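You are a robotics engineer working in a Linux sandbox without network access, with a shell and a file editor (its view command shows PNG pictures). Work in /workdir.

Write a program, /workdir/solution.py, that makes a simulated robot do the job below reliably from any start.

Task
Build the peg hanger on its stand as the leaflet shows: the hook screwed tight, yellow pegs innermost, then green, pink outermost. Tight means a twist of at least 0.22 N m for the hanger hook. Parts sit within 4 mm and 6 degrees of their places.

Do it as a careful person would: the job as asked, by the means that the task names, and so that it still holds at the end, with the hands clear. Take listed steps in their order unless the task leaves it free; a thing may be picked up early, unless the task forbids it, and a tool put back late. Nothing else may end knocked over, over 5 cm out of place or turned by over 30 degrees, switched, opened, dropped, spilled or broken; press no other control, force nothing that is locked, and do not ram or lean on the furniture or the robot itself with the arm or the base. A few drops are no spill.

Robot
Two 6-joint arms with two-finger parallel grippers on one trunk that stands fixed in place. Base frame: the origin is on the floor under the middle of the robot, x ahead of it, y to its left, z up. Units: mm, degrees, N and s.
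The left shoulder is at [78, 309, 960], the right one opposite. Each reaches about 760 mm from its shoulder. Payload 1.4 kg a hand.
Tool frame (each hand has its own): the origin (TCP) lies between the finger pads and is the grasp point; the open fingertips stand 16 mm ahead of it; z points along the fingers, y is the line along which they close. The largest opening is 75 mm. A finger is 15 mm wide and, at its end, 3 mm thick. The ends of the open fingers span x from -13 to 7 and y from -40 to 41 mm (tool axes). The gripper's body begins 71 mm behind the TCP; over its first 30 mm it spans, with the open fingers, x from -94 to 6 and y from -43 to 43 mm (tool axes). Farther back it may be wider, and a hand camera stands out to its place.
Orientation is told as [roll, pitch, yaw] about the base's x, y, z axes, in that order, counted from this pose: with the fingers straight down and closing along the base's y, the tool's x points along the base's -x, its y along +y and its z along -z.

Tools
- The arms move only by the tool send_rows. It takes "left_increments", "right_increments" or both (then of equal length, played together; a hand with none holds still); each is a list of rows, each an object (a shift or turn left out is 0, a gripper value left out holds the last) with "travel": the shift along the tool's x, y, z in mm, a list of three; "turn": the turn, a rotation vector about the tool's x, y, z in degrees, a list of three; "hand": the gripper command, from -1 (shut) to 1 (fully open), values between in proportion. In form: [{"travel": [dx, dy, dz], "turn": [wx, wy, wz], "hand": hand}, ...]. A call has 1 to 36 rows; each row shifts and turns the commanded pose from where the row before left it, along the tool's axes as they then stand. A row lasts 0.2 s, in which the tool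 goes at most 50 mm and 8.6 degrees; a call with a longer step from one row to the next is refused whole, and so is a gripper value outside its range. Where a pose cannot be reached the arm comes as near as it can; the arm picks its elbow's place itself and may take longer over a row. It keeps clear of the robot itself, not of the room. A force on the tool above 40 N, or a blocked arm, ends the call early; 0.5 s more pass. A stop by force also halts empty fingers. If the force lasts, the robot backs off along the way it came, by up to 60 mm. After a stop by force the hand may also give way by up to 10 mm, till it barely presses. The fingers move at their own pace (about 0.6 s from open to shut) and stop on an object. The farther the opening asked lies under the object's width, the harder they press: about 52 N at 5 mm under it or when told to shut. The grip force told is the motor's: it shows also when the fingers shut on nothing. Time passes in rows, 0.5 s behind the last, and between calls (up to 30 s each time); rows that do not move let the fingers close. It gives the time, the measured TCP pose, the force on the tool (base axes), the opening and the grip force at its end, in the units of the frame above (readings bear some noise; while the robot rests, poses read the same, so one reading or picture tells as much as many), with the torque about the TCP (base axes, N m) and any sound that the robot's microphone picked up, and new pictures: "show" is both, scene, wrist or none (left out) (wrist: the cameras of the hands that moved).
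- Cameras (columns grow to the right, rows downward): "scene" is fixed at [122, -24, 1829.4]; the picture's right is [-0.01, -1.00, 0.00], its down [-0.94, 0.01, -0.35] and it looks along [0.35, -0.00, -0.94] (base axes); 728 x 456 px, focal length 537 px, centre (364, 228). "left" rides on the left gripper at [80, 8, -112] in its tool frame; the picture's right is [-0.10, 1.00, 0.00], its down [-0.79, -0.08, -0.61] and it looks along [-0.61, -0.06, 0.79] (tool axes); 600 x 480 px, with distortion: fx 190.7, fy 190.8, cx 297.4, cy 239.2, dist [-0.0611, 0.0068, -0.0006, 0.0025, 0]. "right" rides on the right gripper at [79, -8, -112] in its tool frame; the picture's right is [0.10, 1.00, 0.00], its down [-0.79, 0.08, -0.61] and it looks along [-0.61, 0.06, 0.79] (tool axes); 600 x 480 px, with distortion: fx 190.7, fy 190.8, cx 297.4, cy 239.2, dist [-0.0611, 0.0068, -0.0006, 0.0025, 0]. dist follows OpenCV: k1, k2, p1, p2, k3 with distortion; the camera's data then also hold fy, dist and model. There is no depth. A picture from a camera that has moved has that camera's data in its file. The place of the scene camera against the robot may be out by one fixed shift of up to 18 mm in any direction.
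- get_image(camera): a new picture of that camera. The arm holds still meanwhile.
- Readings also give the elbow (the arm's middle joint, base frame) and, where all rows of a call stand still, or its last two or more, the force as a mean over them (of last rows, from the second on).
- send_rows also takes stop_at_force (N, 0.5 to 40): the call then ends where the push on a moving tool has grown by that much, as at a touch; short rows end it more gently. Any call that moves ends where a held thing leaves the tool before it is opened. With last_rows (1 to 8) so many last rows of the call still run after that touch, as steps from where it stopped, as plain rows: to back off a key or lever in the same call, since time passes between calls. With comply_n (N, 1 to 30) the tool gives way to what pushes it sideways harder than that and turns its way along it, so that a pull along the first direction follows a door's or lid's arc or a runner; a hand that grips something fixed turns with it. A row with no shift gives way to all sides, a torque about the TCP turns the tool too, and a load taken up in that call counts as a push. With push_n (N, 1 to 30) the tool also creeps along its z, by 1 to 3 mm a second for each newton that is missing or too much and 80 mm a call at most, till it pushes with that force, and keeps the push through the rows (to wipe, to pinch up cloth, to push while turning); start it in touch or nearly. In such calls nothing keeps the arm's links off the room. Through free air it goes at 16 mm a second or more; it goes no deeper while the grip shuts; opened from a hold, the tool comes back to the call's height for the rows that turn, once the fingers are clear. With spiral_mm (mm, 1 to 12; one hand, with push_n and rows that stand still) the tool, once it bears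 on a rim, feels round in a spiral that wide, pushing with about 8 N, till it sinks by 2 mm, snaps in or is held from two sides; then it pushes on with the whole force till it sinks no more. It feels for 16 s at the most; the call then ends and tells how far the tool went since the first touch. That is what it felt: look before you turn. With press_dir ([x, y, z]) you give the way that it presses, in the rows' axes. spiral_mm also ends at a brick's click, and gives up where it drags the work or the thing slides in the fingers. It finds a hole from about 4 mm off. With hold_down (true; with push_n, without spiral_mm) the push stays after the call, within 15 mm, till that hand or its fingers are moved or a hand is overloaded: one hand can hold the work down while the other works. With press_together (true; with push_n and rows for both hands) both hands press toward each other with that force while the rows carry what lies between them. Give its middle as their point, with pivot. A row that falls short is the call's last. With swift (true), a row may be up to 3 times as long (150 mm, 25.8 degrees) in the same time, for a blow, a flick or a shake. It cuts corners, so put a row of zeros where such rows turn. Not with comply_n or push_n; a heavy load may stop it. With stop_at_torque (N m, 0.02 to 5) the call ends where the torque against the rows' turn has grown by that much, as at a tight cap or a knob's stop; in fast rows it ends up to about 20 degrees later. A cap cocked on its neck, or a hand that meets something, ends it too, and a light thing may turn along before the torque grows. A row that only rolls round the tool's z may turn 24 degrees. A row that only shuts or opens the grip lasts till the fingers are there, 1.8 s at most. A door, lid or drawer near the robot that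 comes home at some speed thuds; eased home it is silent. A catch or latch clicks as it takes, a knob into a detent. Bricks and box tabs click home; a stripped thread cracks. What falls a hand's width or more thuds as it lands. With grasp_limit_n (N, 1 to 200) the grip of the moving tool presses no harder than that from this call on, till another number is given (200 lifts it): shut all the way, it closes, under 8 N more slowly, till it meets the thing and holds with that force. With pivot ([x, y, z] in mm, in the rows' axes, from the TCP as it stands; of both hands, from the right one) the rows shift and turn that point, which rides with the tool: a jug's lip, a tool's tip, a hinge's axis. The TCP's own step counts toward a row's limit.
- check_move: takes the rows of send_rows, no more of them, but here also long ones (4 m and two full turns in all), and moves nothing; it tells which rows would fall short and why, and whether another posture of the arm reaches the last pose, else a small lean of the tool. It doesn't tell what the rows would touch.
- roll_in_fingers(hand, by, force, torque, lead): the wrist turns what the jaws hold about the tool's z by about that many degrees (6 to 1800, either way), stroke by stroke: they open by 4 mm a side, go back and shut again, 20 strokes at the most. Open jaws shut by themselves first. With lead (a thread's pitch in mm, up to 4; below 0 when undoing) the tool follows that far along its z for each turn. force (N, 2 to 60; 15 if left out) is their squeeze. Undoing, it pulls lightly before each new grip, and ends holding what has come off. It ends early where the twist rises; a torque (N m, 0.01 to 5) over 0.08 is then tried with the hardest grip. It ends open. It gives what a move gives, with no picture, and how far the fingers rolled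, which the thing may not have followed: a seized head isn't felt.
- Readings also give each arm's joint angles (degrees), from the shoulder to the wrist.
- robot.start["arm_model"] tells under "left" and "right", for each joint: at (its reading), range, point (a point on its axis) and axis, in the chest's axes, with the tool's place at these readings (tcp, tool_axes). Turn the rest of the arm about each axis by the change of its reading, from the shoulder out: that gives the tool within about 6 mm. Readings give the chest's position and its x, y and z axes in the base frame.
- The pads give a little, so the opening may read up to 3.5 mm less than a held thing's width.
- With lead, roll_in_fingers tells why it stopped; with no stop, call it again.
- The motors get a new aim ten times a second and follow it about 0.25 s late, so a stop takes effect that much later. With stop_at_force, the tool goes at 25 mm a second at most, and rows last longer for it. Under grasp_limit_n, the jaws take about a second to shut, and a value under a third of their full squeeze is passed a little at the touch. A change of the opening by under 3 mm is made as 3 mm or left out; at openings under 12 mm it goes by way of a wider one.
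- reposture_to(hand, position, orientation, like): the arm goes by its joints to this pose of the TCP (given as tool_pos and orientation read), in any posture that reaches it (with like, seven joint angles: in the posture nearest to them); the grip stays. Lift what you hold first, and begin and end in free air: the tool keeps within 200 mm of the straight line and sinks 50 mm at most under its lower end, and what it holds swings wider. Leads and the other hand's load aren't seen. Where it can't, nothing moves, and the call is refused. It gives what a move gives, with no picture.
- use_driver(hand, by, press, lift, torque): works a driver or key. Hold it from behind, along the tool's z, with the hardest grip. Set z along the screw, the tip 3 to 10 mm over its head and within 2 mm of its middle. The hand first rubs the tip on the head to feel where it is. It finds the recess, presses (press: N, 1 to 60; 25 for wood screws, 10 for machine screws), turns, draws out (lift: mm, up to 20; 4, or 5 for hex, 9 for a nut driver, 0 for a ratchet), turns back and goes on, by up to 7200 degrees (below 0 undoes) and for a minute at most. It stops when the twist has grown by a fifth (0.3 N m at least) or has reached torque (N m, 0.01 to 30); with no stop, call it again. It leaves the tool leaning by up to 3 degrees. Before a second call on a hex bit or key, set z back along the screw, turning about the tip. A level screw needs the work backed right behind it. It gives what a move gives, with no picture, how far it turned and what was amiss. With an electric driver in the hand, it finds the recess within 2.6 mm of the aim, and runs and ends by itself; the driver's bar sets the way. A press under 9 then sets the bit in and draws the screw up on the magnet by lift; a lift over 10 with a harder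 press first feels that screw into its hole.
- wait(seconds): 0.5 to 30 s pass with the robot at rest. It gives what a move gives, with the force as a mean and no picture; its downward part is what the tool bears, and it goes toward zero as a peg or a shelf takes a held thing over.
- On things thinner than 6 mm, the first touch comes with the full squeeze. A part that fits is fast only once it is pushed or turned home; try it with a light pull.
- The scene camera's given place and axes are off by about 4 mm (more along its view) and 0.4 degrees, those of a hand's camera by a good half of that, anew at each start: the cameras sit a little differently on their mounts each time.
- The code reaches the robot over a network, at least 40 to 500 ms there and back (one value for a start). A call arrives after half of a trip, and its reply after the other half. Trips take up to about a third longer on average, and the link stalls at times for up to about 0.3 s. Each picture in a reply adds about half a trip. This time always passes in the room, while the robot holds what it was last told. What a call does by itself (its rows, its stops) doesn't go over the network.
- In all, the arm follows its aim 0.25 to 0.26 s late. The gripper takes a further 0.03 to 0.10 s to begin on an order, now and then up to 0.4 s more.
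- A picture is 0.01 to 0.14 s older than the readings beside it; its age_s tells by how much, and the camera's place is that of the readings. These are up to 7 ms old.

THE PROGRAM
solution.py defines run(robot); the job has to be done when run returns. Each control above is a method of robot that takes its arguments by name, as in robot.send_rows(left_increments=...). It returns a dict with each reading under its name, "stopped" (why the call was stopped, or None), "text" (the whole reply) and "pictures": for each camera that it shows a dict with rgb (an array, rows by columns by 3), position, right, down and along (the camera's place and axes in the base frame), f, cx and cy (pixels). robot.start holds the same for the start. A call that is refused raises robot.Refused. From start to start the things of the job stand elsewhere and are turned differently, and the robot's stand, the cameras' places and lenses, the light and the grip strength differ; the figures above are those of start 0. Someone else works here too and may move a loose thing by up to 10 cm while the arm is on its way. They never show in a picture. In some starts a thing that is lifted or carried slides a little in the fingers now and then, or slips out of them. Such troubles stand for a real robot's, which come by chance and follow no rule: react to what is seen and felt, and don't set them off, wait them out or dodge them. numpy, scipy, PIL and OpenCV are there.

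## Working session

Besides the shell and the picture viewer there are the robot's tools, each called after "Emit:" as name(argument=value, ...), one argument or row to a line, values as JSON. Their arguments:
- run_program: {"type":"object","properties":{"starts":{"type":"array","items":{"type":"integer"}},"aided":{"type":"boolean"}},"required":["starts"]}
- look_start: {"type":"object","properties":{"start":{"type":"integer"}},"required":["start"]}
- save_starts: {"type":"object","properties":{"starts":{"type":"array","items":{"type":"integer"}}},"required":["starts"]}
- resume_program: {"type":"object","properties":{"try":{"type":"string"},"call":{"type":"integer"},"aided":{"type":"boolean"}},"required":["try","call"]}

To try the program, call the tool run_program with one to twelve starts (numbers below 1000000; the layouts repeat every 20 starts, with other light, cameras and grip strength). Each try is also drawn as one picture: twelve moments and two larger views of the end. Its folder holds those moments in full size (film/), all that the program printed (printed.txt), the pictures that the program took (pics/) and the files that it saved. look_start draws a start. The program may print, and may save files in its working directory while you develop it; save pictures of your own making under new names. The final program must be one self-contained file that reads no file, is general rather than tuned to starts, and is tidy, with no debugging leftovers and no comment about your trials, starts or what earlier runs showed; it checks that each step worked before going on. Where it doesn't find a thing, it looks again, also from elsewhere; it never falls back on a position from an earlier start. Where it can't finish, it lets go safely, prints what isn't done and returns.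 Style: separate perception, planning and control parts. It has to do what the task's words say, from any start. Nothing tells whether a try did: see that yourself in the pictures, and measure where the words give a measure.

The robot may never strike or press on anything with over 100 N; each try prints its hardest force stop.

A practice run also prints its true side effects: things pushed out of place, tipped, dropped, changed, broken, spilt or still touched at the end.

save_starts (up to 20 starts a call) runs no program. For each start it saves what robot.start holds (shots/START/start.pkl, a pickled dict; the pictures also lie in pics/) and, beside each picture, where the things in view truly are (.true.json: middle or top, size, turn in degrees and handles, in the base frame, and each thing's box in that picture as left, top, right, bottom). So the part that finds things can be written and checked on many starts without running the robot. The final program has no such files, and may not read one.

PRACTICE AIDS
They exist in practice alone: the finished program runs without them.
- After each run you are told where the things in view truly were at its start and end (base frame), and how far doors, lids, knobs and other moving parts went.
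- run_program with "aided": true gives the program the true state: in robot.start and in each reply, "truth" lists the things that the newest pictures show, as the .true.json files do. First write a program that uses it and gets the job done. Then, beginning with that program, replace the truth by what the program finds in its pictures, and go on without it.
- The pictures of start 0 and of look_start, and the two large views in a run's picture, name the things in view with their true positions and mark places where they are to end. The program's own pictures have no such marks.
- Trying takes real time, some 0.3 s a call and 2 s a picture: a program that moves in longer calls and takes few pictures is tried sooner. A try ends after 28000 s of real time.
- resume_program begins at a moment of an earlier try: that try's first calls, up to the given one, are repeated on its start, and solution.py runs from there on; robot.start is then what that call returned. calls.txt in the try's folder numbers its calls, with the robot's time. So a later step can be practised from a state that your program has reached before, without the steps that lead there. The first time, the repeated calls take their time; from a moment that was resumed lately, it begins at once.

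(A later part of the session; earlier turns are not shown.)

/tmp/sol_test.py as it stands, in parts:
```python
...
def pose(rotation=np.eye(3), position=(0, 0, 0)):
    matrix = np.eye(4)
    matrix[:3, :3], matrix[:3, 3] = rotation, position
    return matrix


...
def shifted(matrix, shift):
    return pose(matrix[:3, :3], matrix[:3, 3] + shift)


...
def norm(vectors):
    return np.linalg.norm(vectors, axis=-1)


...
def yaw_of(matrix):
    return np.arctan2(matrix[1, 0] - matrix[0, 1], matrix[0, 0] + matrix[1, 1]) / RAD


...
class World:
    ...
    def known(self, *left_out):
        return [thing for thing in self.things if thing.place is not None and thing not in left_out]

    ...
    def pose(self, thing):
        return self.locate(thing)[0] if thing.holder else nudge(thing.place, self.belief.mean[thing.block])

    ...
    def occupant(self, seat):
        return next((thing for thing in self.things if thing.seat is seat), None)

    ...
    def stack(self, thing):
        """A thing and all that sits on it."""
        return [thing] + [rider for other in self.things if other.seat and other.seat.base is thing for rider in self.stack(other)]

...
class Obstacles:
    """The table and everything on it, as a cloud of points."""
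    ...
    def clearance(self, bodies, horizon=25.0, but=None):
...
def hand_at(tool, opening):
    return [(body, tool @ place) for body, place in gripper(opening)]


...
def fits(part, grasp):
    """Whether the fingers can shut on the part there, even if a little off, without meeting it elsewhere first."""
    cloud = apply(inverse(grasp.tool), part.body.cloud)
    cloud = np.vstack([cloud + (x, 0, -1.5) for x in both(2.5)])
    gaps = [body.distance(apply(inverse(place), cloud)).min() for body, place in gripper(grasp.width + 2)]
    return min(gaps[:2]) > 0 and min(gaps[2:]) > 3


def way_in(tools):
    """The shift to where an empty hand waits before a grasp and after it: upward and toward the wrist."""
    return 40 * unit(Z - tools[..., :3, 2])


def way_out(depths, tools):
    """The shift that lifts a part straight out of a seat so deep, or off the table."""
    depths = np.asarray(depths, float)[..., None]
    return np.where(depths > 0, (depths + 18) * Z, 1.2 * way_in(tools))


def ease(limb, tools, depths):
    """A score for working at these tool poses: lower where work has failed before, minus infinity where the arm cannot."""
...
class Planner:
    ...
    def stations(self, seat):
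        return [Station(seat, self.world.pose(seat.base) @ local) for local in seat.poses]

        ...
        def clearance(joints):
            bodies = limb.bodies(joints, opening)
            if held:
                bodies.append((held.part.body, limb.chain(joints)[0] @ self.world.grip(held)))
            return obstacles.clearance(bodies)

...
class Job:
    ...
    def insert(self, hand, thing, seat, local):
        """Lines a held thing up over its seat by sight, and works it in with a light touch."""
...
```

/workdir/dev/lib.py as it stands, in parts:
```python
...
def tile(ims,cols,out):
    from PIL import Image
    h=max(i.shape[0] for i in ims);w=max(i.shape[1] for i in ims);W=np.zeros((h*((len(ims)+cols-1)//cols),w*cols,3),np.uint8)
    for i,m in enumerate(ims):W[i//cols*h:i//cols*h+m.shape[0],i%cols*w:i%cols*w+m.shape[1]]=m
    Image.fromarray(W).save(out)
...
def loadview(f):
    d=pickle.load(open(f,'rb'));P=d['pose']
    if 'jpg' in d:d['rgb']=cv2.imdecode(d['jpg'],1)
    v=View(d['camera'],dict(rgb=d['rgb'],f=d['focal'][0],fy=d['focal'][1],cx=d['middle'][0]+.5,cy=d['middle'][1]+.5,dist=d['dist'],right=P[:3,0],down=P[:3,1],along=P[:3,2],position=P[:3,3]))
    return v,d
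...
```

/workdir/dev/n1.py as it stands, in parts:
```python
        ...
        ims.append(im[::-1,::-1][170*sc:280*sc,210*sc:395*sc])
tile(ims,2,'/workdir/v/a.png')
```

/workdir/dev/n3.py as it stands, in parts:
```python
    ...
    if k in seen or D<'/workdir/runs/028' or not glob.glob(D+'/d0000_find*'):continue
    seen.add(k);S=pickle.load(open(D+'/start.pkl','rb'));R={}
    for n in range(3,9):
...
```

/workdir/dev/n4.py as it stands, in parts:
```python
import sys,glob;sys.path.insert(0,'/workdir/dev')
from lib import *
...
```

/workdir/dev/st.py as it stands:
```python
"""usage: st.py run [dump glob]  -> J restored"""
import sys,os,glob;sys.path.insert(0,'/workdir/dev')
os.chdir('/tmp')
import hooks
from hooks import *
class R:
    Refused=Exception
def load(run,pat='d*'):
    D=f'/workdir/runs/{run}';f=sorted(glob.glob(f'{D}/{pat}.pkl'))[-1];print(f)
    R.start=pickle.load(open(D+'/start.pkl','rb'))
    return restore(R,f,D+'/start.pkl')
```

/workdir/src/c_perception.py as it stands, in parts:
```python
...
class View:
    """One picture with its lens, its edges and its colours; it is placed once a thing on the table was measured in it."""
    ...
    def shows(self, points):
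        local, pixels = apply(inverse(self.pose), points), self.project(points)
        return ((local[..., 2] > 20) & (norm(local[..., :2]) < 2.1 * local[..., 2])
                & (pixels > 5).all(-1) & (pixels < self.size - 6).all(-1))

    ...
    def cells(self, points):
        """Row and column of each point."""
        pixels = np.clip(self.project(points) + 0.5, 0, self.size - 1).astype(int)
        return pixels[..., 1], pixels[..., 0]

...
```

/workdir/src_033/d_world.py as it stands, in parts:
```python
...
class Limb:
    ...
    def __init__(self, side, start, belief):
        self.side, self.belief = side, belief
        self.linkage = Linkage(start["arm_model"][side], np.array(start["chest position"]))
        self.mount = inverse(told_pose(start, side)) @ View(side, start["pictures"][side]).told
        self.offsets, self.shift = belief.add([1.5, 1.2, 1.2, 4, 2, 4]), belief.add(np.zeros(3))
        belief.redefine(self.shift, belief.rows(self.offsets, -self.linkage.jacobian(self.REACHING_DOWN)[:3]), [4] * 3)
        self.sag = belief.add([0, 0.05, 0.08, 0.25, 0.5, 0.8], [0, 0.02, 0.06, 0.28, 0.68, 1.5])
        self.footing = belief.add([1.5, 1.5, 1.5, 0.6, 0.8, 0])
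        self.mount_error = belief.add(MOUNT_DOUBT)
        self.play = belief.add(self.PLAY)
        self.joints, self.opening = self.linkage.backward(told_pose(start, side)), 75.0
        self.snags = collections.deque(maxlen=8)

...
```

```bash
cd /workdir && for d in runs/0{24,25,26,27,28,29,30,32,33}_start*; do [ -f $d/d0000_find_the_parts_1.pkl ] && echo $d; done | wc -l; grep -E "left the tool|not in the fingers|FOUND" runs/0{24,25,26,27,28,29,30,32,33}_start*/log.txt | grep -v "TEXT\|start122\|start118" | cut -c1-190 | head -60; grep -E "DUMP|PLAN|SETBACK|JUDGE blue|PLACED|askew" runs/033_start122/log.txt | cut -c1-170 | sed -n '/d0225/,$p' | head -100 | tail -75
```

```text
86
runs/025_start41/log.txt:[112] SETBACK stopped in row 5 (left hand): the held thing left the tool; the commanded pose is now the measured one
runs/026_start52/log.txt:[2135] FOUND yellow peg [479.78 -51.37 876.39] [-0.03  0.01  1.  ] -134.98 seat
runs/026_start52/log.txt:[2188] FOUND yellow peg [479.74 -51.52 876.43] [-0.03  0.01  1.  ] -135.07 seat
runs/026_start52/log.txt:[2231] FOUND yellow peg [479.32 -51.52 876.4 ] [0.01 0.01 1.  ] -178.74 seat
runs/027_start56/log.txt:[589] FOUND blue arm [ 447.36 -507.66  759.48] [-0.14 -0.    0.99] -27.61 
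runs/027_start58/log.txt:[108] FOUND white hub [627.78 249.24 740.  ] [ 0. -0.  1.] 101.95 
runs/027_start58/log.txt:[145] FOUND white hub [628.69 250.47 739.96] [0. 0. 1.] 17.20 
runs/027_start58/log.txt:[741] FOUND white hook [756.22 315.64 739.99] [0. 0. 1.] -73.38 
runs/027_start58/log.txt:[765] FOUND white hook [756.2  315.67 739.99] [0. 0. 1.] -73.35 
runs/027_start58/log.txt:[790] FOUND white hook [756.22 315.68 739.99] [0. 0. 1.] -72.75 
runs/027_start58/log.txt:[841] FOUND white hook [758.45 316.24 739.99] [0. 0. 1.] -73.42 
runs/027_start58/log.txt:[866] FOUND white hook [758.48 316.24 740.  ] [0. 0. 1.] -73.34 
runs/027_start58/log.txt:[890] FOUND white hook [758.42 316.28 739.99] [0. 0. 1.] -72.87 
runs/027_start58/log.txt:[915] FOUND white hook [758.45 316.27 739.99] [0. 0. 1.] -73.45 
runs/027_start58/log.txt:[940] FOUND white hook [758.5  316.31 739.99] [0. 0. 1.] -73.36 
runs/027_start58/log.txt:[965] FOUND white hook [758.48 316.34 740.  ] [0. 0. 1.] -73.52 
runs/027_start58/log.txt:[989] FOUND white hook [758.46 316.37 740.  ] [0. 0. 1.] -73.36 
runs/027_start58/log.txt:[1014] FOUND white hook [758.46 316.35 739.99] [0. 0. 1.] -73.11 
runs/027_start58/log.txt:[1039] FOUND white hook [758.49 316.37 739.99] [0. 0. 1.] -73.35 
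runs/027_start58/log.txt:[1064] FOUND white hook [758.48 316.38 740.  ] [0. 0. 1.] -73.49 
runs/027_start65/log.txt:[544] FOUND white hook [723.4  378.13 739.98] [0. 0. 1.] -119.80 
runs/027_start77/log.txt:[72] FOUND white hub [773.45 177.25 739.93] [0. 0. 1.] 1.40 
runs/027_start77/log.txt:[92] FOUND white hub [772.44 175.38 740.  ] [0. 0. 1.] 0.97 
runs/028_start53/log.txt:[1280] SETBACK stopped in row 11 (right hand): the held thing left the tool; the commanded pose is now the measured one
runs/028_start53/log.txt:[1292] FOUND yellow peg [ 440.03 -373.49  843.88] [-0.01 -0.    1.  ] -0.83 seat
runs/028_start66/log.txt:[576] FOUND white hook [742.99 328.41 739.99] [-0.  0.  1.] -78.74 
runs/028_start67/log.txt:[89] FOUND white hub [652.03 204.59 740.02] [-0. -0.  1.] -50.58 
runs/028_start67/log.txt:[645] FOUND white hook [737.39 241.22 740.02] [ 0. -0.  1.] 64.10 
runs/028_start67/log.txt:[671] FOUND white hook [737.12 241.05 740.01] [ 0. -0.  1.] 63.54 
runs/028_start67/log.txt:[747] FOUND white hook [737.18 241.48 740.02] [ 0. -0.  1.] 63.98 
runs/028_start67/log.txt:[773] FOUND white hook [737.11 241.27 740.01] [ 0. -0.  1.] 64.12 
runs/028_start67/log.txt:[799] FOUND white hook [736.98 241.4  740.01] [ 0. -0.  1.] 63.78 
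runs/028_start71/log.txt:[360] FOUND blue arm [630.76  64.27 775.93] [0. 0. 1.] 63.63 
runs/028_start72/log.txt:[80] FOUND white hub [628.83 351.35 739.85] [0. 0. 1.] -19.28 
runs/028_start72/log.txt:[672] FOUND white hook [750.69 311.24 739.99] [-0. -0.  1.] -88.29 
runs/028_start72/log.txt:[697] FOUND white hook [750.73 311.33 739.99] [-0. -0.  1.] -88.37 
runs/028_start72/log.txt:[722] FOUND white hook [750.77 311.43 740.  ] [-0. -0.  1.] -88.52 
runs/028_start72/log.txt:[746] FOUND white hook [750.72 311.37 739.99] [-0. -0.  1.] -88.26 
runs/028_start73/log.txt:[554] FOUND white hook [585.4  317.86 739.93] [ 0. -0.  1.] -102.71 
runs/029_start80/log.txt:[582] FOUND white hook [593.55 174.19 740.03] [0. 0. 1.] -105.24 
runs/029_start80/log.txt:[2327] FOUND pink peg [638.63 100.75 875.12] [-0.03  0.01  1.  ] 132.97 seat
runs/029_start92/log.txt:[74] FOUND white hub [605.65 197.31 739.93] [-0. -0.  1.] -12.57 
runs/030_start103/log.txt:[816] SETBACK the white hook is not in the fingers as it should be
runs/030_start84/log.txt:[1936] FOUND pink peg [515.83 564.63 758.61] [-0.68 -0.58  0.45] -163.34 
runs/030_start84/log.txt:[1957] FOUND pink peg [516.6  567.29 756.99] [-0.89 -0.02  0.45] -103.83 
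runs/030_start84/log.txt:[1978] FOUND pink peg [514.76 566.02 757.35] [-0.68 -0.6   0.43] -165.32 
runs/030_start84/log.txt:[1999] FOUND pink peg [515.43 564.85 758.21] [-0.89 -0.06  0.45] -109.15 
runs/030_start84/log.txt:[2019] FOUND pink peg [517.67 569.27 755.83] [-0.7  -0.55  0.45] -159.27 
runs/030_start84/log.txt:[2151] FOUND pink peg [583.31 547.6  760.18] [-0.69 -0.61  0.38] 147.72 
runs/030_start84/log.txt:[2337] FOUND pink peg [575.76 162.18 749.01] [ 0.74 -0.67  0.07] 47.69 
runs/030_start84/log.txt:[2420] FOUND pink peg [513.83 567.78 754.72] [-0.87  0.02  0.49] -92.00 
runs/030_start84/log.txt:[2502] FOUND pink peg [499.82 -92.44 751.36] [ 0.91 -0.4   0.11] 51.74 
runs/030_start84/log.txt:[2541] FOUND pink peg [ 609.46 -192.69  753.42] [-0.99  0.06  0.14] -24.01 
runs/030_start84/log.txt:[2577] FOUND pink peg [516.29 567.94 756.89] [-0.67 -0.59  0.44] -164.04 
runs/030_start84/log.txt:[2609] FOUND pink peg [575.01 162.13 750.  ] [-0.99 -0.08  0.1 ] 101.89 
runs/030_start84/log.txt:[2635] FOUND pink peg [574.4  161.16 755.29] [-0.69 -0.59  0.42] 58.76 
runs/030_start84/log.txt:[2635] FOUND pink peg [502.71 -82.98 757.07] [ 0.01 -0.95  0.32] 8.32 
runs/030_start84/log.txt:[2642] FOUND pink peg [ 589.27 -171.43  757.08] [-0.74 -0.62  0.27] 59.50 
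runs/030_start84/log.txt:[2642] FOUND pink peg [500.15 -95.02 752.42] [-1.   -0.05  0.05] 112.80 
runs/030_start84/log.txt:[2642] FOUND pink peg [562.21 157.61 760.55] [ 0.8  -0.58  0.16] 46.93 
[1102] JUDGE blue arm [0.21 0.61 0.86] 1.95 True
[1102] JUDGE blue arm [-0.34 -0.29  1.39] 2.63 True
[1102] JUDGE blue arm [ 0.61 -0.2   0.85] 2.52 True
[1102] JUDGE blue arm [-0.63  0.58  1.07] 2.30 True
[1102] DUMP d0335_put_the_hook_on_the_hub_1 call 335 real 800 cpu 173
[1102] PLAN white hook left -0.69 7.50 [643.26 228.68 739.56] [535.5    1.03 875.14] True [ 0.64 -0.01 -0.77]
[1197] PLACED white hook [ -0.73  -0.35  -0.1   -0.19  -1.12 -75.36]
[1197] DUMP d0369_screw_the_hook_tight_1 call 369 real 851 cpu 180
[1817] DUMP d0534_hang_the_yellow_pegs_1 call 534 real 1191 cpu 199
[1817] PLAN yellow peg left -2.73 22.20 [ 460.13 -230.11  843.5 ] [587.09  47.89 875.72] True [ 0.54 -0.6  -0.58]
[1885] askew 0.58
[1894] PLACED yellow peg [-6.62  3.15  1.05  0.32 -1.16  1.88]
[1894] DUMP d0563_hang_the_yellow_pegs_2 call 563 real 1228 cpu 204
[1894] PLAN yellow peg right -2.24 22.20 [ 458.94 -368.68  843.55] [586.22 -45.9  876.52] True [ 0.47  0.53 -0.71]
[1942] SETBACK the yellow peg is not in the fingers as it should be
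[1942] DUMP d0577_hang_the_yellow_pegs_3 call 577 real 1246 cpu 206
[1942] PLAN yellow peg right -2.65 23.10 [ 458.07 -368.8   939.35] [586.16 -45.95 876.51] True [ 0.59  0.39 -0.71]
[1970] askew 0.08
[1979] PLACED yellow peg [-2.34 -1.87  0.13  0.55  0.09 -1.38]
[1979] DUMP d0591_hang_the_yellow_pegs_4 call 591 real 1268 cpu 211
[2039] SETBACK no way to bring the yellow peg to its place
[2039] DUMP d0604_hang_the_yellow_pegs_5 call 604 real 1316 cpu 230
[2106] SETBACK no way to bring the yellow peg to its place
[2106] DUMP d0618_hang_the_yellow_pegs_6 call 618 real 1367 cpu 247
[2171] SETBACK no way to bring the yellow peg to its place
[2171] DUMP d0632_hang_the_yellow_pegs_7 call 632 real 1409 cpu 264
[2237] SETBACK no way to bring the yellow peg to its place
[2237] DUMP d0646_hang_the_yellow_pegs_8 call 646 real 1445 cpu 280
[2301] SETBACK no way to bring the yellow peg to its place
[2301] DUMP d0660_hang_the_yellow_pegs_9 call 660 real 1483 cpu 295
[2367] SETBACK no way to bring the yellow peg to its place
[2367] DUMP d0674_hang_the_yellow_pegs_10 call 674 real 1521 cpu 312
[2432] SETBACK no way to bring the yellow peg to its place
[2432] DUMP d0688_hang_the_yellow_pegs_11 call 688 real 1556 cpu 327
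[2496] SETBACK no way to bring the yellow peg to its place
[2496] DUMP d0702_hang_the_yellow_pegs_12 call 702 real 1593 cpu 342
[2563] SETBACK no way to bring the yellow peg to its place
[2563] DUMP d0716_hang_the_yellow_pegs_13 call 716 real 1632 cpu 360
[2629] SETBACK no way to bring the yellow peg to its place
[2629] DUMP d0730_hang_the_yellow_pegs_14 call 730 real 1668 cpu 377
[2694] SETBACK no way to bring the yellow peg to its place
[2694] DUMP d0744_hang_the_yellow_pegs_15 call 744 real 1704 cpu 393
[2760] SETBACK no way to bring the yellow peg to its place
[2760] DUMP d0758_hang_the_yellow_pegs_16 call 758 real 1742 cpu 410
[2826] SETBACK no way to bring the yellow peg to its place
[2826] DUMP d0772_hang_the_yellow_pegs_17 call 772 real 1779 cpu 428
[2894] SETBACK no way to bring the yellow peg to its place
[2894] DUMP d0786_hang_the_yellow_pegs_18 call 786 real 1818 cpu 446
[2957] SETBACK no way to bring the yellow peg to its place
[2957] DUMP d0800_hang_the_yellow_pegs_19 call 800 real 1852 cpu 460
[3022] SETBACK no way to bring the yellow peg to its place
[3022] DUMP d0814_hang_the_yellow_pegs_20 call 814 real 1888 cpu 476
[3089] SETBACK no way to bring the yellow peg to its place
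[3089] DUMP d0828_hang_the_yellow_pegs_21 call 828 real 1924 cpu 494
[3156] SETBACK no way to bring the yellow peg to its place
[3156] DUMP d0842_hang_the_yellow_pegs_22 call 842 real 1962 cpu 511
[3223] SETBACK no way to bring the yellow peg to its place
[3223] DUMP d0856_hang_the_yellow_pegs_23 call 856 real 1998 cpu 530
[3291] SETBACK no way to bring the yellow peg to its place
[3291] DUMP d0870_hang_the_yellow_pegs_24 call 870 real 2031 cpu 548
[3291] PLAN yellow peg right -1.88 22.20 [ 557.82 -368.74  842.91] [486.33  50.56 877.07] True [ 0.5   0.28 -0.82]
[3419] askew -2.67
[3431] PLACED yellow peg [ 4.33  3.19  0.09 -0.3  -0.18 -0.92]
[3431] DUMP d0920_hang_the_yellow_pegs_25 call 920 real 2100 cpu 558
[3488] SETBACK no way to bring the yellow peg to its place
[3488] DUMP d0933_hang_the_yellow_pegs_26 call 933 real 2134 cpu 573
[3557] SETBACK no way to bring the yellow peg to its place
[3557] DUMP d0947_hang_the_yellow_pegs_27 call 947 real 2175 cpu 593
[3622] SETBACK no way to bring the yellow peg to its place
[3622] DUMP d0961_hang_the_yellow_pegs_28 call 961 real 2209 cpu 608
[3684] SETBACK no way to bring the yellow peg to its place
[3684] DUMP d0975_hang_the_yellow_pegs_29 call 975 real 2242 cpu 622
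[3748] SETBACK no way to bring the yellow peg to its place
[3748] DUMP d0989_hang_the_yellow_pegs_30 call 989 real 2273 cpu 637
[3815] SETBACK no way to bring the yellow peg to its place
```

```bash
cd /workdir && cat > dev/n6.py <<'E'
from st import *
J=load('033_start122','d0604*');W=J.world
for t in W.known():print(t,W.pose(t)[:3,3],round(yaw_of(W.pose(t))),bool(t.seat),t.home)
for l in W.limbs.values():print(l.side,l.linkage.base,W.belief.mean[l.offsets],W.belief.mean[l.shift],W.belief.mean[l.footing],W.belief.mean[l.sag])
obs=Obstacles(W)
for seat in J.rings['yellow']:
    if W.occupant(seat):continue
    st=J.planner.stations(seat);print('seat',st[0].pose[:3,3])
    G=GRASPS[PEG]
    for l in W.limbs.values():
        T=st[0].pose@np.array([g.tool for g in G]);e=ease(l,T,seat.depth);ok=np.flatnonzero(np.isfinite(e));print(l.side,len(ok))
        res=[]
        for i in ok:
            if not fits(PEG,G[i]):continue
            tool=T[i];shifts=[0*Z,.6*way_in(tool)]+[s*way_out(seat.depth,tool) for s in(.5,1)]
            B=[hand_at(shifted(tool,s),G[i].opening) for s in shifts]
            res.append((obs.clearance([b for h in B for b in h[:2]],5),obs.clearance([b for h in B for b in h[2:]],15),e[i],tool[:3,2]))
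        res.sort(key=lambda r:-min(r[0]-1.2,r[1]-5))
        for r in res[:5]:print('  ',r)
E
python3 dev/n6.py
```

```text
/workdir/runs/033_start122/d0604_hang_the_yellow_pegs_5.pkl
white leaflet [ 672.9  -131.76  744.3 ] 6 False False
wood rack [ 508.32 -300.42  739.91] 0 False False
wood stand [533.31   0.87 739.97] -47 False False
white hub [534.02   0.86 825.57] -46 True True
white hook [534.62   0.72 863.34] -21 True False
wood rails [488.87 226.66 739.66] -90 False False
blue arm [598.91  62.83 862.75] 44 True True
blue arm [470.09 -60.91 863.84] -136 True True
blue arm [597.13 -62.85 862.24] -47 True True
blue arm [473.09  65.88 864.04] 134 True True
yellow peg [583.02 -48.4  875.71] 60 True True
yellow peg [584.31  48.37 876.41] -4 True True
yellow peg [ 788.79 -542.66  755.26] 134 False False
yellow peg [ 799.77 -535.81  752.4 ] 55 False False
green peg [ 509.04 -277.29  842.98] -90 True True
green peg [ 508.94 -230.85  842.99] 0 True True
green peg [ 559.14 -231.41  842.57] 0 True True
green peg [ 458.74 -322.93  843.53] -3 True True
pink peg [ 458.92 -277.14  843.45] -4 True True
pink peg [ 508.69 -323.22  843.31] 0 True True
pink peg [ 558.89 -277.37  842.66] 90 True True
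pink peg [ 558.78 -323.22  842.83] -45 True True
left [ 60.1  299.99 919.  ] [-0.29  0.13  0.13  1.8  -0.7  -2.73] [8.08 0.   3.45] [ 0.06 -0.09  0.58  0.05 -0.25  0.  ] [0.   0.04 0.04 0.35 0.76 1.49]
right [  60.1  -299.98  919.  ] [-0.04  0.42 -0.26 -0.06  1.07 -1.44] [-2.54  3.74  4.35] [-0.19  0.08  0.16  0.3  -0.18  0.  ] [ 0.    0.03 -0.01  0.58  0.81  1.51]
seat [484.59 -47.22 877.12]
left 207
   (5, 15, np.float32(0.5839023), array([ 0.27, -0.5 , -0.82]))
   (5, 15, np.float32(0.68830955), array([ 0.31, -0.56, -0.77]))
   (5, 15, np.float32(0.56331), array([ 0.34, -0.61, -0.71]))
   (5, 15, np.float32(-0.31281832), array([ 0.68, -0.71, -0.18]))
   (5, np.float64(14.739303246967665), np.float32(-0.805859), array([ 0.69, -0.72, -0.1 ]))
right 298
   (5, 15, np.float32(0.07667378), array([ 0.24,  0.24, -0.94]))
   (5, 15, np.float32(0.8), array([ 0.3,  0.3, -0.9]))
   (5, 15, np.float32(0.8), array([ 0.36,  0.35, -0.86]))
   (5, 15, np.float32(0.79396224), array([ 0.41,  0.4 , -0.82]))
   (5, 15, np.float32(0.66897434), array([ 0.46,  0.45, -0.76]))
seat [486.85  51.19 877.05]
left 309
   (5, 15, np.float32(-0.3795439), array([ 0.24, -0.23, -0.94]))
   (5, 15, np.float32(0.8), array([ 0.3 , -0.29, -0.91]))
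   (5, 15, np.float32(0.8), array([ 0.35, -0.35, -0.87]))
   (5, 15, np.float32(0.8), array([ 0.4 , -0.4 , -0.82]))
   (5, 15, np.float32(0.6886629), array([ 0.45, -0.45, -0.77]))
right 190
   (5, np.float64(11.38914135313189), np.float32(-2.035872), array([ 0.85, -0.52, -0.09]))
   (5, np.float64(12.3324047277016), np.float32(-2.0970762), array([ 0.85, -0.52, -0.09]))
   (5, 15, np.float32(-0.1146671), array([ 0.62, -0.17, -0.77]))
   (5, 15, np.float32(0.09191234), array([ 0.74, -0.2 , -0.64]))
   (5, 15, np.float32(0.30114275), array([ 0.79, -0.22, -0.57]))
```

Emit:
save_starts(
  starts=[2000,2001,2002,2003,2004,2005,2006,2007,2008,2009,2010,2011,2012,2013,2014,2015,2016,2017,2018,2019],
)

```text
shots/2000: start.pkl, pics/000_scene.true.json, pics/000_right.true.json, pics/000_left.true.json
shots/2001: start.pkl, pics/000_scene.true.json, pics/000_right.true.json, pics/000_left.true.json
shots/2002: start.pkl, pics/000_scene.true.json, pics/000_right.true.json, pics/000_left.true.json
shots/2003: start.pkl, pics/000_scene.true.json, pics/000_right.true.json, pics/000_left.true.json
shots/2004: start.pkl, pics/000_scene.true.json, pics/000_right.true.json, pics/000_left.true.json
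shots/2005: start.pkl, pics/000_scene.true.json, pics/000_right.true.json, pics/000_left.true.json
shots/2006: start.pkl, pics/000_scene.true.json, pics/000_right.true.json, pics/000_left.true.json
shots/2007: start.pkl, pics/000_scene.true.json, pics/000_right.true.json, pics/000_left.true.json
shots/2008: start.pkl, pics/000_scene.true.json, pics/000_right.true.json, pics/000_left.true.json
shots/2009: start.pkl, pics/000_scene.true.json, pics/000_right.true.json, pics/000_left.true.json
shots/2010: start.pkl, pics/000_scene.true.json, pics/000_right.true.json, pics/000_left.true.json
shots/2011: start.pkl, pics/000_scene.true.json, pics/000_right.true.json, pics/000_left.true.json
shots/2012: start.pkl, pics/000_scene.true.json, pics/000_right.true.json, pics/000_left.true.json
shots/2013: start.pkl, pics/000_scene.true.json, pics/000_right.true.json, pics/000_left.true.json
shots/2014: start.pkl, pics/000_scene.true.json, pics/000_right.true.json, pics/000_left.true.json
shots/2015: start.pkl, pics/000_scene.true.json, pics/000_right.true.json, pics/000_left.true.json
shots/2016: start.pkl, pics/000_scene.true.json, pics/000_right.true.json, pics/000_left.true.json
shots/2017: start.pkl, pics/000_scene.true.json, pics/000_right.true.json, pics/000_left.true.json
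shots/2018: start.pkl, pics/000_scene.true.json, pics/000_right.true.json, pics/000_left.true.json
shots/2019: start.pkl, pics/000_scene.true.json, pics/000_right.true.json, pics/000_left.true.json
```

```bash
cd /workdir; ls shots | tr '\n' ' '; ls shots/2000 shots/2000/pics; df -h /workdir | tail -1
```

```text
0 1 10 11 12 13 14 15 16 17 18 19 2 2000 2001 2002 2003 2004 2005 2006 2007 2008 2009 2010 2011 2012 2013 2014 2015 2016 2017 2018 2019 3 4 5 6 7 8 9 shots/2000:
pics
start.pkl

shots/2000/pics:
000_left.json
000_left.png
000_left.true.json
000_right.json
000_right.png
000_right.true.json
000_scene.json
000_scene.png
000_scene.true.json
/dev/vda        252G   21G   61G  26% /
```

Emit:
save_starts(
  starts=[2020,2021,2022,2023,2024,2025,2026,2027,2028,2029,2030,2031,2032,2033,2034,2035,2036,2037,2038,2039],
)

```text
shots/2020: start.pkl, pics/000_scene.true.json, pics/000_right.true.json, pics/000_left.true.json
shots/2021: start.pkl, pics/000_scene.true.json, pics/000_right.true.json, pics/000_left.true.json
shots/2022: start.pkl, pics/000_scene.true.json, pics/000_right.true.json, pics/000_left.true.json
shots/2023: start.pkl, pics/000_scene.true.json, pics/000_right.true.json, pics/000_left.true.json
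shots/2024: start.pkl, pics/000_scene.true.json, pics/000_right.true.json, pics/000_left.true.json
shots/2025: start.pkl, pics/000_scene.true.json, pics/000_right.true.json, pics/000_left.true.json
shots/2026: start.pkl, pics/000_scene.true.json, pics/000_right.true.json, pics/000_left.true.json
shots/2027: start.pkl, pics/000_scene.true.json, pics/000_right.true.json, pics/000_left.true.json
shots/2028: start.pkl, pics/000_scene.true.json, pics/000_right.true.json, pics/000_left.true.json
shots/2029: start.pkl, pics/000_scene.true.json, pics/000_right.true.json, pics/000_left.true.json
shots/2030: start.pkl, pics/000_scene.true.json, pics/000_right.true.json, pics/000_left.true.json
shots/2031: start.pkl, pics/000_scene.true.json, pics/000_right.true.json, pics/000_left.true.json
shots/2032: start.pkl, pics/000_scene.true.json, pics/000_right.true.json, pics/000_left.true.json
shots/2033: start.pkl, pics/000_scene.true.json, pics/000_right.true.json, pics/000_left.true.json
shots/2034: start.pkl, pics/000_scene.true.json, pics/000_right.true.json, pics/000_left.true.json
shots/2035: start.pkl, pics/000_scene.true.json, pics/000_right.true.json, pics/000_left.true.json
shots/2036: start.pkl, pics/000_scene.true.json, pics/000_right.true.json, pics/000_left.true.json
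shots/2037: start.pkl, pics/000_scene.true.json, pics/000_right.true.json, pics/000_left.true.json
shots/2038: start.pkl, pics/000_scene.true.json, pics/000_right.true.json, pics/000_left.true.json
shots/2039: start.pkl, pics/000_scene.true.json, pics/000_right.true.json, pics/000_left.true.json
```

Emit:
save_starts(
  starts=[2040,2041,2042,2043,2044,2045,2046,2047,2048,2049,2050,2051,2052,2053,2054,2055,2056,2057,2058,2059],
)

```text
shots/2040: start.pkl, pics/000_scene.true.json, pics/000_right.true.json, pics/000_left.true.json
shots/2041: start.pkl, pics/000_scene.true.json, pics/000_right.true.json, pics/000_left.true.json
shots/2042: start.pkl, pics/000_scene.true.json, pics/000_right.true.json, pics/000_left.true.json
shots/2043: start.pkl, pics/000_scene.true.json, pics/000_right.true.json, pics/000_left.true.json
shots/2044: start.pkl, pics/000_scene.true.json, pics/000_right.true.json, pics/000_left.true.json
shots/2045: start.pkl, pics/000_scene.true.json, pics/000_right.true.json, pics/000_left.true.json
shots/2046: start.pkl, pics/000_scene.true.json, pics/000_right.true.json, pics/000_left.true.json
shots/2047: start.pkl, pics/000_scene.true.json, pics/000_right.true.json, pics/000_left.true.json
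shots/2048: start.pkl, pics/000_scene.true.json, pics/000_right.true.json, pics/000_left.true.json
shots/2049: start.pkl, pics/000_scene.true.json, pics/000_right.true.json, pics/000_left.true.json
shots/2050: start.pkl, pics/000_scene.true.json, pics/000_right.true.json, pics/000_left.true.json
shots/2051: start.pkl, pics/000_scene.true.json, pics/000_right.true.json, pics/000_left.true.json
shots/2052: start.pkl, pics/000_scene.true.json, pics/000_right.true.json, pics/000_left.true.json
shots/2053: start.pkl, pics/000_scene.true.json, pics/000_right.true.json, pics/000_left.true.json
shots/2054: start.pkl, pics/000_scene.true.json, pics/000_right.true.json, pics/000_left.true.json
shots/2055: start.pkl, pics/000_scene.true.json, pics/000_right.true.json, pics/000_left.true.json
shots/2056: start.pkl, pics/000_scene.true.json, pics/000_right.true.json, pics/000_left.true.json
shots/2057: start.pkl, pics/000_scene.true.json, pics/000_right.true.json, pics/000_left.true.json
shots/2058: start.pkl, pics/000_scene.true.json, pics/000_right.true.json, pics/000_left.true.json
shots/2059: start.pkl, pics/000_scene.true.json, pics/000_right.true.json, pics/000_left.true.json
```

Emit:
save_starts(
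  starts=[2060,2061,2062,2063,2064,2065,2066,2067,2068,2069,2070,2071,2072,2073,2074,2075,2076,2077,2078,2079],
)

```text
shots/2060: start.pkl, pics/000_scene.true.json, pics/000_right.true.json, pics/000_left.true.json
shots/2061: start.pkl, pics/000_scene.true.json, pics/000_right.true.json, pics/000_left.true.json
shots/2062: start.pkl, pics/000_scene.true.json, pics/000_right.true.json, pics/000_left.true.json
shots/2063: start.pkl, pics/000_scene.true.json, pics/000_right.true.json, pics/000_left.true.json
shots/2064: start.pkl, pics/000_scene.true.json, pics/000_right.true.json, pics/000_left.true.json
shots/2065: start.pkl, pics/000_scene.true.json, pics/000_right.true.json, pics/000_left.true.json
shots/2066: start.pkl, pics/000_scene.true.json, pics/000_right.true.json, pics/000_left.true.json
shots/2067: start.pkl, pics/000_scene.true.json, pics/000_right.true.json, pics/000_left.true.json
shots/2068: start.pkl, pics/000_scene.true.json, pics/000_right.true.json, pics/000_left.true.json
shots/2069: start.pkl, pics/000_scene.true.json, pics/000_right.true.json, pics/000_left.true.json
shots/2070: start.pkl, pics/000_scene.true.json, pics/000_right.true.json, pics/000_left.true.json
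shots/2071: start.pkl, pics/000_scene.true.json, pics/000_right.true.json, pics/000_left.true.json
shots/2072: start.pkl, pics/000_scene.true.json, pics/000_right.true.json, pics/000_left.true.json
shots/2073: start.pkl, pics/000_scene.true.json, pics/000_right.true.json, pics/000_left.true.json
shots/2074: start.pkl, pics/000_scene.true.json, pics/000_right.true.json, pics/000_left.true.json
shots/2075: start.pkl, pics/000_scene.true.json, pics/000_right.true.json, pics/000_left.true.json
shots/2076: start.pkl, pics/000_scene.true.json, pics/000_right.true.json, pics/000_left.true.json
shots/2077: start.pkl, pics/000_scene.true.json, pics/000_right.true.json, pics/000_left.true.json
shots/2078: start.pkl, pics/000_scene.true.json, pics/000_right.true.json, pics/000_left.true.json
shots/2079: start.pkl, pics/000_scene.true.json, pics/000_right.true.json, pics/000_left.true.json
```

Emit:
save_starts(
  starts=[2080,2081,2082,2083,2084,2085,2086,2087,2088,2089,2090,2091,2092,2093,2094,2095,2096,2097,2098,2099],
)

```text
shots/2080: start.pkl, pics/000_scene.true.json, pics/000_right.true.json, pics/000_left.true.json
shots/2081: start.pkl, pics/000_scene.true.json, pics/000_right.true.json, pics/000_left.true.json
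shots/2082: start.pkl, pics/000_scene.true.json, pics/000_right.true.json, pics/000_left.true.json
shots/2083: start.pkl, pics/000_scene.true.json, pics/000_right.true.json, pics/000_left.true.json
shots/2084: start.pkl, pics/000_scene.true.json, pics/000_right.true.json, pics/000_left.true.json
shots/2085: start.pkl, pics/000_scene.true.json, pics/000_right.true.json, pics/000_left.true.json
shots/2086: start.pkl, pics/000_scene.true.json, pics/000_right.true.json, pics/000_left.true.json
shots/2087: start.pkl, pics/000_scene.true.json, pics/000_right.true.json, pics/000_left.true.json
shots/2088: start.pkl, pics/000_scene.true.json, pics/000_right.true.json, pics/000_left.true.json
shots/2089: start.pkl, pics/000_scene.true.json, pics/000_right.true.json, pics/000_left.true.json
shots/2090: start.pkl, pics/000_scene.true.json, pics/000_right.true.json, pics/000_left.true.json
shots/2091: start.pkl, pics/000_scene.true.json, pics/000_right.true.json, pics/000_left.true.json
shots/2092: start.pkl, pics/000_scene.true.json, pics/000_right.true.json, pics/000_left.true.json
shots/2093: start.pkl, pics/000_scene.true.json, pics/000_right.true.json, pics/000_left.true.json
shots/2094: start.pkl, pics/000_scene.true.json, pics/000_right.true.json, pics/000_left.true.json
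shots/2095: start.pkl, pics/000_scene.true.json, pics/000_right.true.json, pics/000_left.true.json
shots/2096: start.pkl, pics/000_scene.true.json, pics/000_right.true.json, pics/000_left.true.json
shots/2097: start.pkl, pics/000_scene.true.json, pics/000_right.true.json, pics/000_left.true.json
shots/2098: start.pkl, pics/000_scene.true.json, pics/000_right.true.json, pics/000_left.true.json
shots/2099: start.pkl, pics/000_scene.true.json, pics/000_right.true.json, pics/000_left.true.json
```

```bash
cd /workdir && cat > dev/n7.py <<'E'
import sys,glob;sys.path.insert(0,'/workdir/dev')
from lib import *
rows=[]
for D in sorted(glob.glob('/workdir/shots/*')):
    S=pickle.load(open(D+'/start.pkl','rb'))
    for c,p in S['pictures'].items():
        v=View(c,p);im=p['rgb'].astype(np.float32)
        grid=np.stack(np.meshgrid(*np.linspace(*TABLE_AREA,70).T,[TABLE]),-1).reshape(-1,3);g=grid[v.shows(grid)]
        col=im[v.cells(g)];hp=(im-cv2.GaussianBlur(im,(0,0),1.5))[v.cells(g)];m=np.median(col,0)
        gr=cv2.GaussianBlur(im.mean(2),(0,0),.5);a=np.hypot(*np.gradient(gr));b=np.hypot(*np.gradient(cv2.GaussianBlur(gr,(0,0),2)))
        sharp=np.percentile(a,99.7)/np.percentile(b,99.7)
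        rows.append((D.split('/')[-1],c,len(g),m[1],np.log(m[0]/m[1]),np.log(m[2]/m[1]),1.48*np.median(np.abs(hp)),sharp))
A=np.array([r[2:] for r in rows]);print(np.percentile(A,[0,1,5,25,50,75,95,99,100],axis=0))
for k,name in ((1,'bright'),(2,'red'),(3,'blue'),(4,'noise'),(5,'sharp')):
    o=np.argsort(A[:,k]);print(name,[(rows[i][0],rows[i][1],round(float(A[i,k]),2)) for i in list(o[:9])+list(o[-9:])])
o=np.argsort(A[:,1]);o2=np.argsort(A[:,5]);o3=np.argsort(A[:,4])
ims=[]
for i in list(o[:4])+list(o[-4:])+list(o2[:2])+list(o3[-2:]):
    im=pickle.load(open(f'/workdir/shots/{rows[i][0]}/start.pkl','rb'))['pictures'][rows[i][1]]['rgb'];im=cv2.resize(im,(400,300),interpolation=cv2.INTER_AREA);cv2.putText(im,rows[i][0]+rows[i][1],(3,14),0,.5,(255,0,0),1);ims.append(im)
tile(ims,4,'/workdir/v/a.png')
E
python3 dev/n7.py
```

```text
[[4083.     82.      0.02   -0.42    0.89    1.69]
 [4236.59   87.59    0.05   -0.35    0.99    1.74]
 [4526.5    95.95    0.08   -0.32    1.15    1.83]
 [4639.    121.      0.12   -0.28    1.52    2.11]
 [4697.    135.      0.14   -0.25    1.98    2.39]
 [4900.    148.25    0.18   -0.23    2.51    2.75]
 [4900.    171.      0.29   -0.17    3.21    3.61]
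 [4900.    185.82    0.32   -0.14    3.56    3.92]
 [4900.    209.      0.41   -0.05    5.52    4.09]]
bright [('3', 'left', 82.0), ('2045', 'left', 86.0), ('16', 'left', 86.0), ('2001', 'left', 87.0), ('2009', 'left', 88.0), ('5', 'left', 89.0), ('2043', 'left', 90.0), ('13', 'left', 90.5), ('2088', 'left', 91.0), ('2079', 'scene', 176.0), ('2039', 'left', 176.0), ('2017', 'left', 178.0), ('2066', 'left', 184.0), ('2017', 'scene', 185.0), ('2040', 'right', 187.0), ('2059', 'scene', 194.0), ('2040', 'left', 205.0), ('17', 'scene', 209.0)]
red [('2059', 'scene', 0.02), ('2032', 'scene', 0.04), ('2087', 'right', 0.04), ('2047', 'scene', 0.05), ('2062', 'scene', 0.05), ('2060', 'scene', 0.06), ('2051', 'right', 0.07), ('1', 'left', 0.07), ('2025', 'right', 0.07), ('2088', 'left', 0.31), ('2005', 'left', 0.31), ('4', 'left', 0.32), ('2076', 'left', 0.32), ('2009', 'left', 0.32), ('3', 'left', 0.32), ('2086', 'left', 0.33), ('15', 'left', 0.33), ('2003', 'left', 0.41)]
blue [('2043', 'left', -0.42), ('2094', 'scene', -0.37), ('2057', 'scene', -0.36), ('2057', 'right', -0.36), ('2051', 'left', -0.35), ('14', 'scene', -0.35), ('4', 'scene', -0.35), ('2054', 'scene', -0.34), ('2061', 'right', -0.34), ('17', 'right', -0.16), ('2008', 'right', -0.16), ('2097', 'left', -0.15), ('2008', 'scene', -0.15), ('2008', 'left', -0.14), ('2047', 'scene', -0.14), ('2055', 'left', -0.13), ('13', 'left', -0.11), ('2096', 'left', -0.05)]
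noise [('2093', 'scene', 0.89), ('2097', 'scene', 0.95), ('2046', 'scene', 0.98), ('2090', 'scene', 0.99), ('2044', 'scene', 0.99), ('2050', 'scene', 0.99), ('2054', 'scene', 1.03), ('2056', 'scene', 1.04), ('4', 'scene', 1.04), ('2088', 'right', 3.44), ('2066', 'left', 3.46), ('2038', 'left', 3.46), ('2024', 'right', 3.52), ('2048', 'left', 3.53), ('2082', 'left', 3.61), ('13', 'right', 3.75), ('2087', 'scene', 3.77), ('2038', 'scene', 5.52)]
sharp [('14', 'left', 1.69), ('2069', 'left', 1.7), ('2065', 'left', 1.73), ('2015', 'left', 1.74), ('2077', 'right', 1.75), ('2087', 'left', 1.75), ('2008', 'right', 1.76), ('2021', 'right', 1.78), ('2095', 'left', 1.78), ('2001', 'scene', 3.8), ('2080', 'scene', 3.88), ('2055', 'scene', 3.91), ('2078', 'scene', 3.91), ('2086', 'scene', 3.91), ('2062', 'scene', 3.93), ('12', 'scene', 3.95), ('18', 'scene', 3.99), ('2004', 'scene', 4.09)]
```

View /workdir/v/a.png

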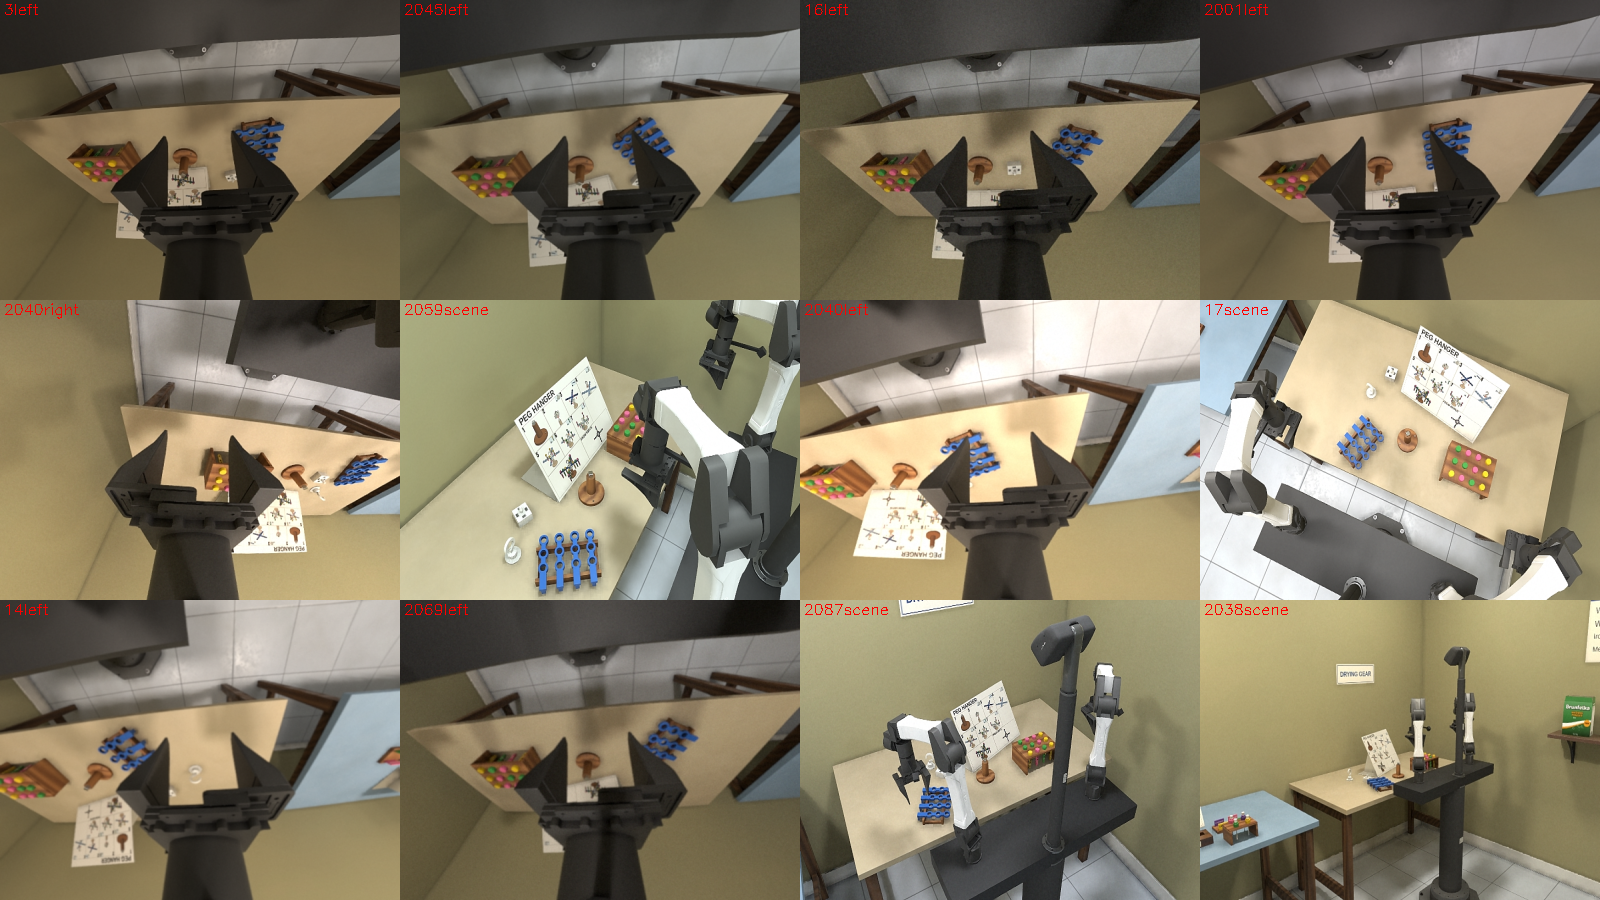

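```bash
cd /workdir && cat > dev/n8.py <<'E'
import sys,glob;sys.path.insert(0,'/workdir/dev')
from lib import *
ims=[]
for D in ('033_start122','030_start94','032_start108'):
    S=pickle.load(open(f'/workdir/runs/{D}/start.pkl','rb'))
    L=[S['pictures'][c]['rgb'] for c in('left','right')]+[loadview(f'/workdir/runs/{D}/v{n:03d}.pkl')[1]['rgb'] for n in (6,3)]
    print(D,[round(float(im.mean())) for im in L],S['right_tool_pos'],S['left_tool_pos'])
    ims+=[cv2.resize(im,(400,320),interpolation=cv2.INTER_AREA) for im in L]
tile(ims,4,'/workdir/v/a.png')
P=np.array([pickle.load(open(D+'/start.pkl','rb'))['pictures']['scene']['position'] for D in sorted(glob.glob('/workdir/shots/2*'))]);d=norm(P-(535,0,740));print(np.sort(d).round())
print([(2000+i,P[i].round()) for i in np.argsort(-d)[:8]])
seen={}
for D in sorted(glob.glob('/workdir/runs/0[23][0-9]_start*/d0000*')):
    D=D.rsplit('/',1)[0];seen[D.split('start')[1]]=round(float(norm(np.array(pickle.load(open(D+'/start.pkl','rb'))['pictures']['scene']['position'])-(535,0,740))))
print(sorted(seen.items(),key=lambda x:-x[1])[:10])
E
python3 dev/n8.py
```

```text
033_start122 [98, 27, 109, 36] [240.1, -490.2, 997.6] [283.4, 434.1, 997.4]
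030_start94 [118, 151, 114, 180] [241.2, -487.0, 997.9] [281.0, 436.0, 995.8]
032_start108 [143, 117, 159, 130] [242.9, -484.2, 999.9] [310.7, 120.8, 1000.4]
[ 890.  893.  969. 1017. 1020. 1048. 1110. 1110. 1112. 1114. 1115. 1123. 1124. 1131. 1133. 1134. 1134. 1136. 1136. 1138. 1139. 1141. 1142. 1145. 1145. 1145. 1147. 1148. 1149. 1153. 1153. 1154. 1156.
 1156. 1157. 1157. 1157. 1158. 1158. 1158. 1160. 1161. 1161. 1161. 1162. 1162. 1162. 1162. 1162. 1163. 1163. 1164. 1164. 1165. 1165. 1165. 1166. 1166. 1166. 1169. 1169. 1170. 1170. 1171. 1172. 1172.
 1174. 1174. 1174. 1174. 1175. 1175. 1176. 1177. 1177. 1177. 1178. 1178. 1179. 1179. 1181. 1182. 1184. 1333. 1482. 1499. 1503. 1512. 1516. 1516. 1517. 1519. 1524. 1528. 1534. 1821. 1833. 1837. 1857.
 1861. 2811.]
[(np.int64(2039), array([-1355.,  1950.,  1469.])), (np.int64(2001), array([-123., 1028., 2144.])), (np.int64(2018), array([ 178., 1144., 2158.])), (np.int64(2088), array([-772.,  648., 1856.])), (np.int64(2080), array([-127.,  709., 2295.])), (np.int64(2009), array([-129.,  936., 2154.])), (np.int64(2085), array([ -54.,  -86., 2154.])), (np.int64(2040), array([  39., -167., 2176.]))]Traceback (most recent call last):
  File "/workdir/dev/n8.py", line 14, in <module>
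    D=D.rsplit('/',1)[0];seen[D.split('start')[1]]=round(float(norm(np.array(pickle.load(open(D+'/start.pkl','rb'))['pictures']['scene']['position'])-(535,0,740))))
                                                                                         ~~~~^^^^^^^^^^^^^^^^^^^^^
FileNotFoundError: [Errno 2] No such file or directory: '/workdir/runs/023_start20/start.pkl'
```

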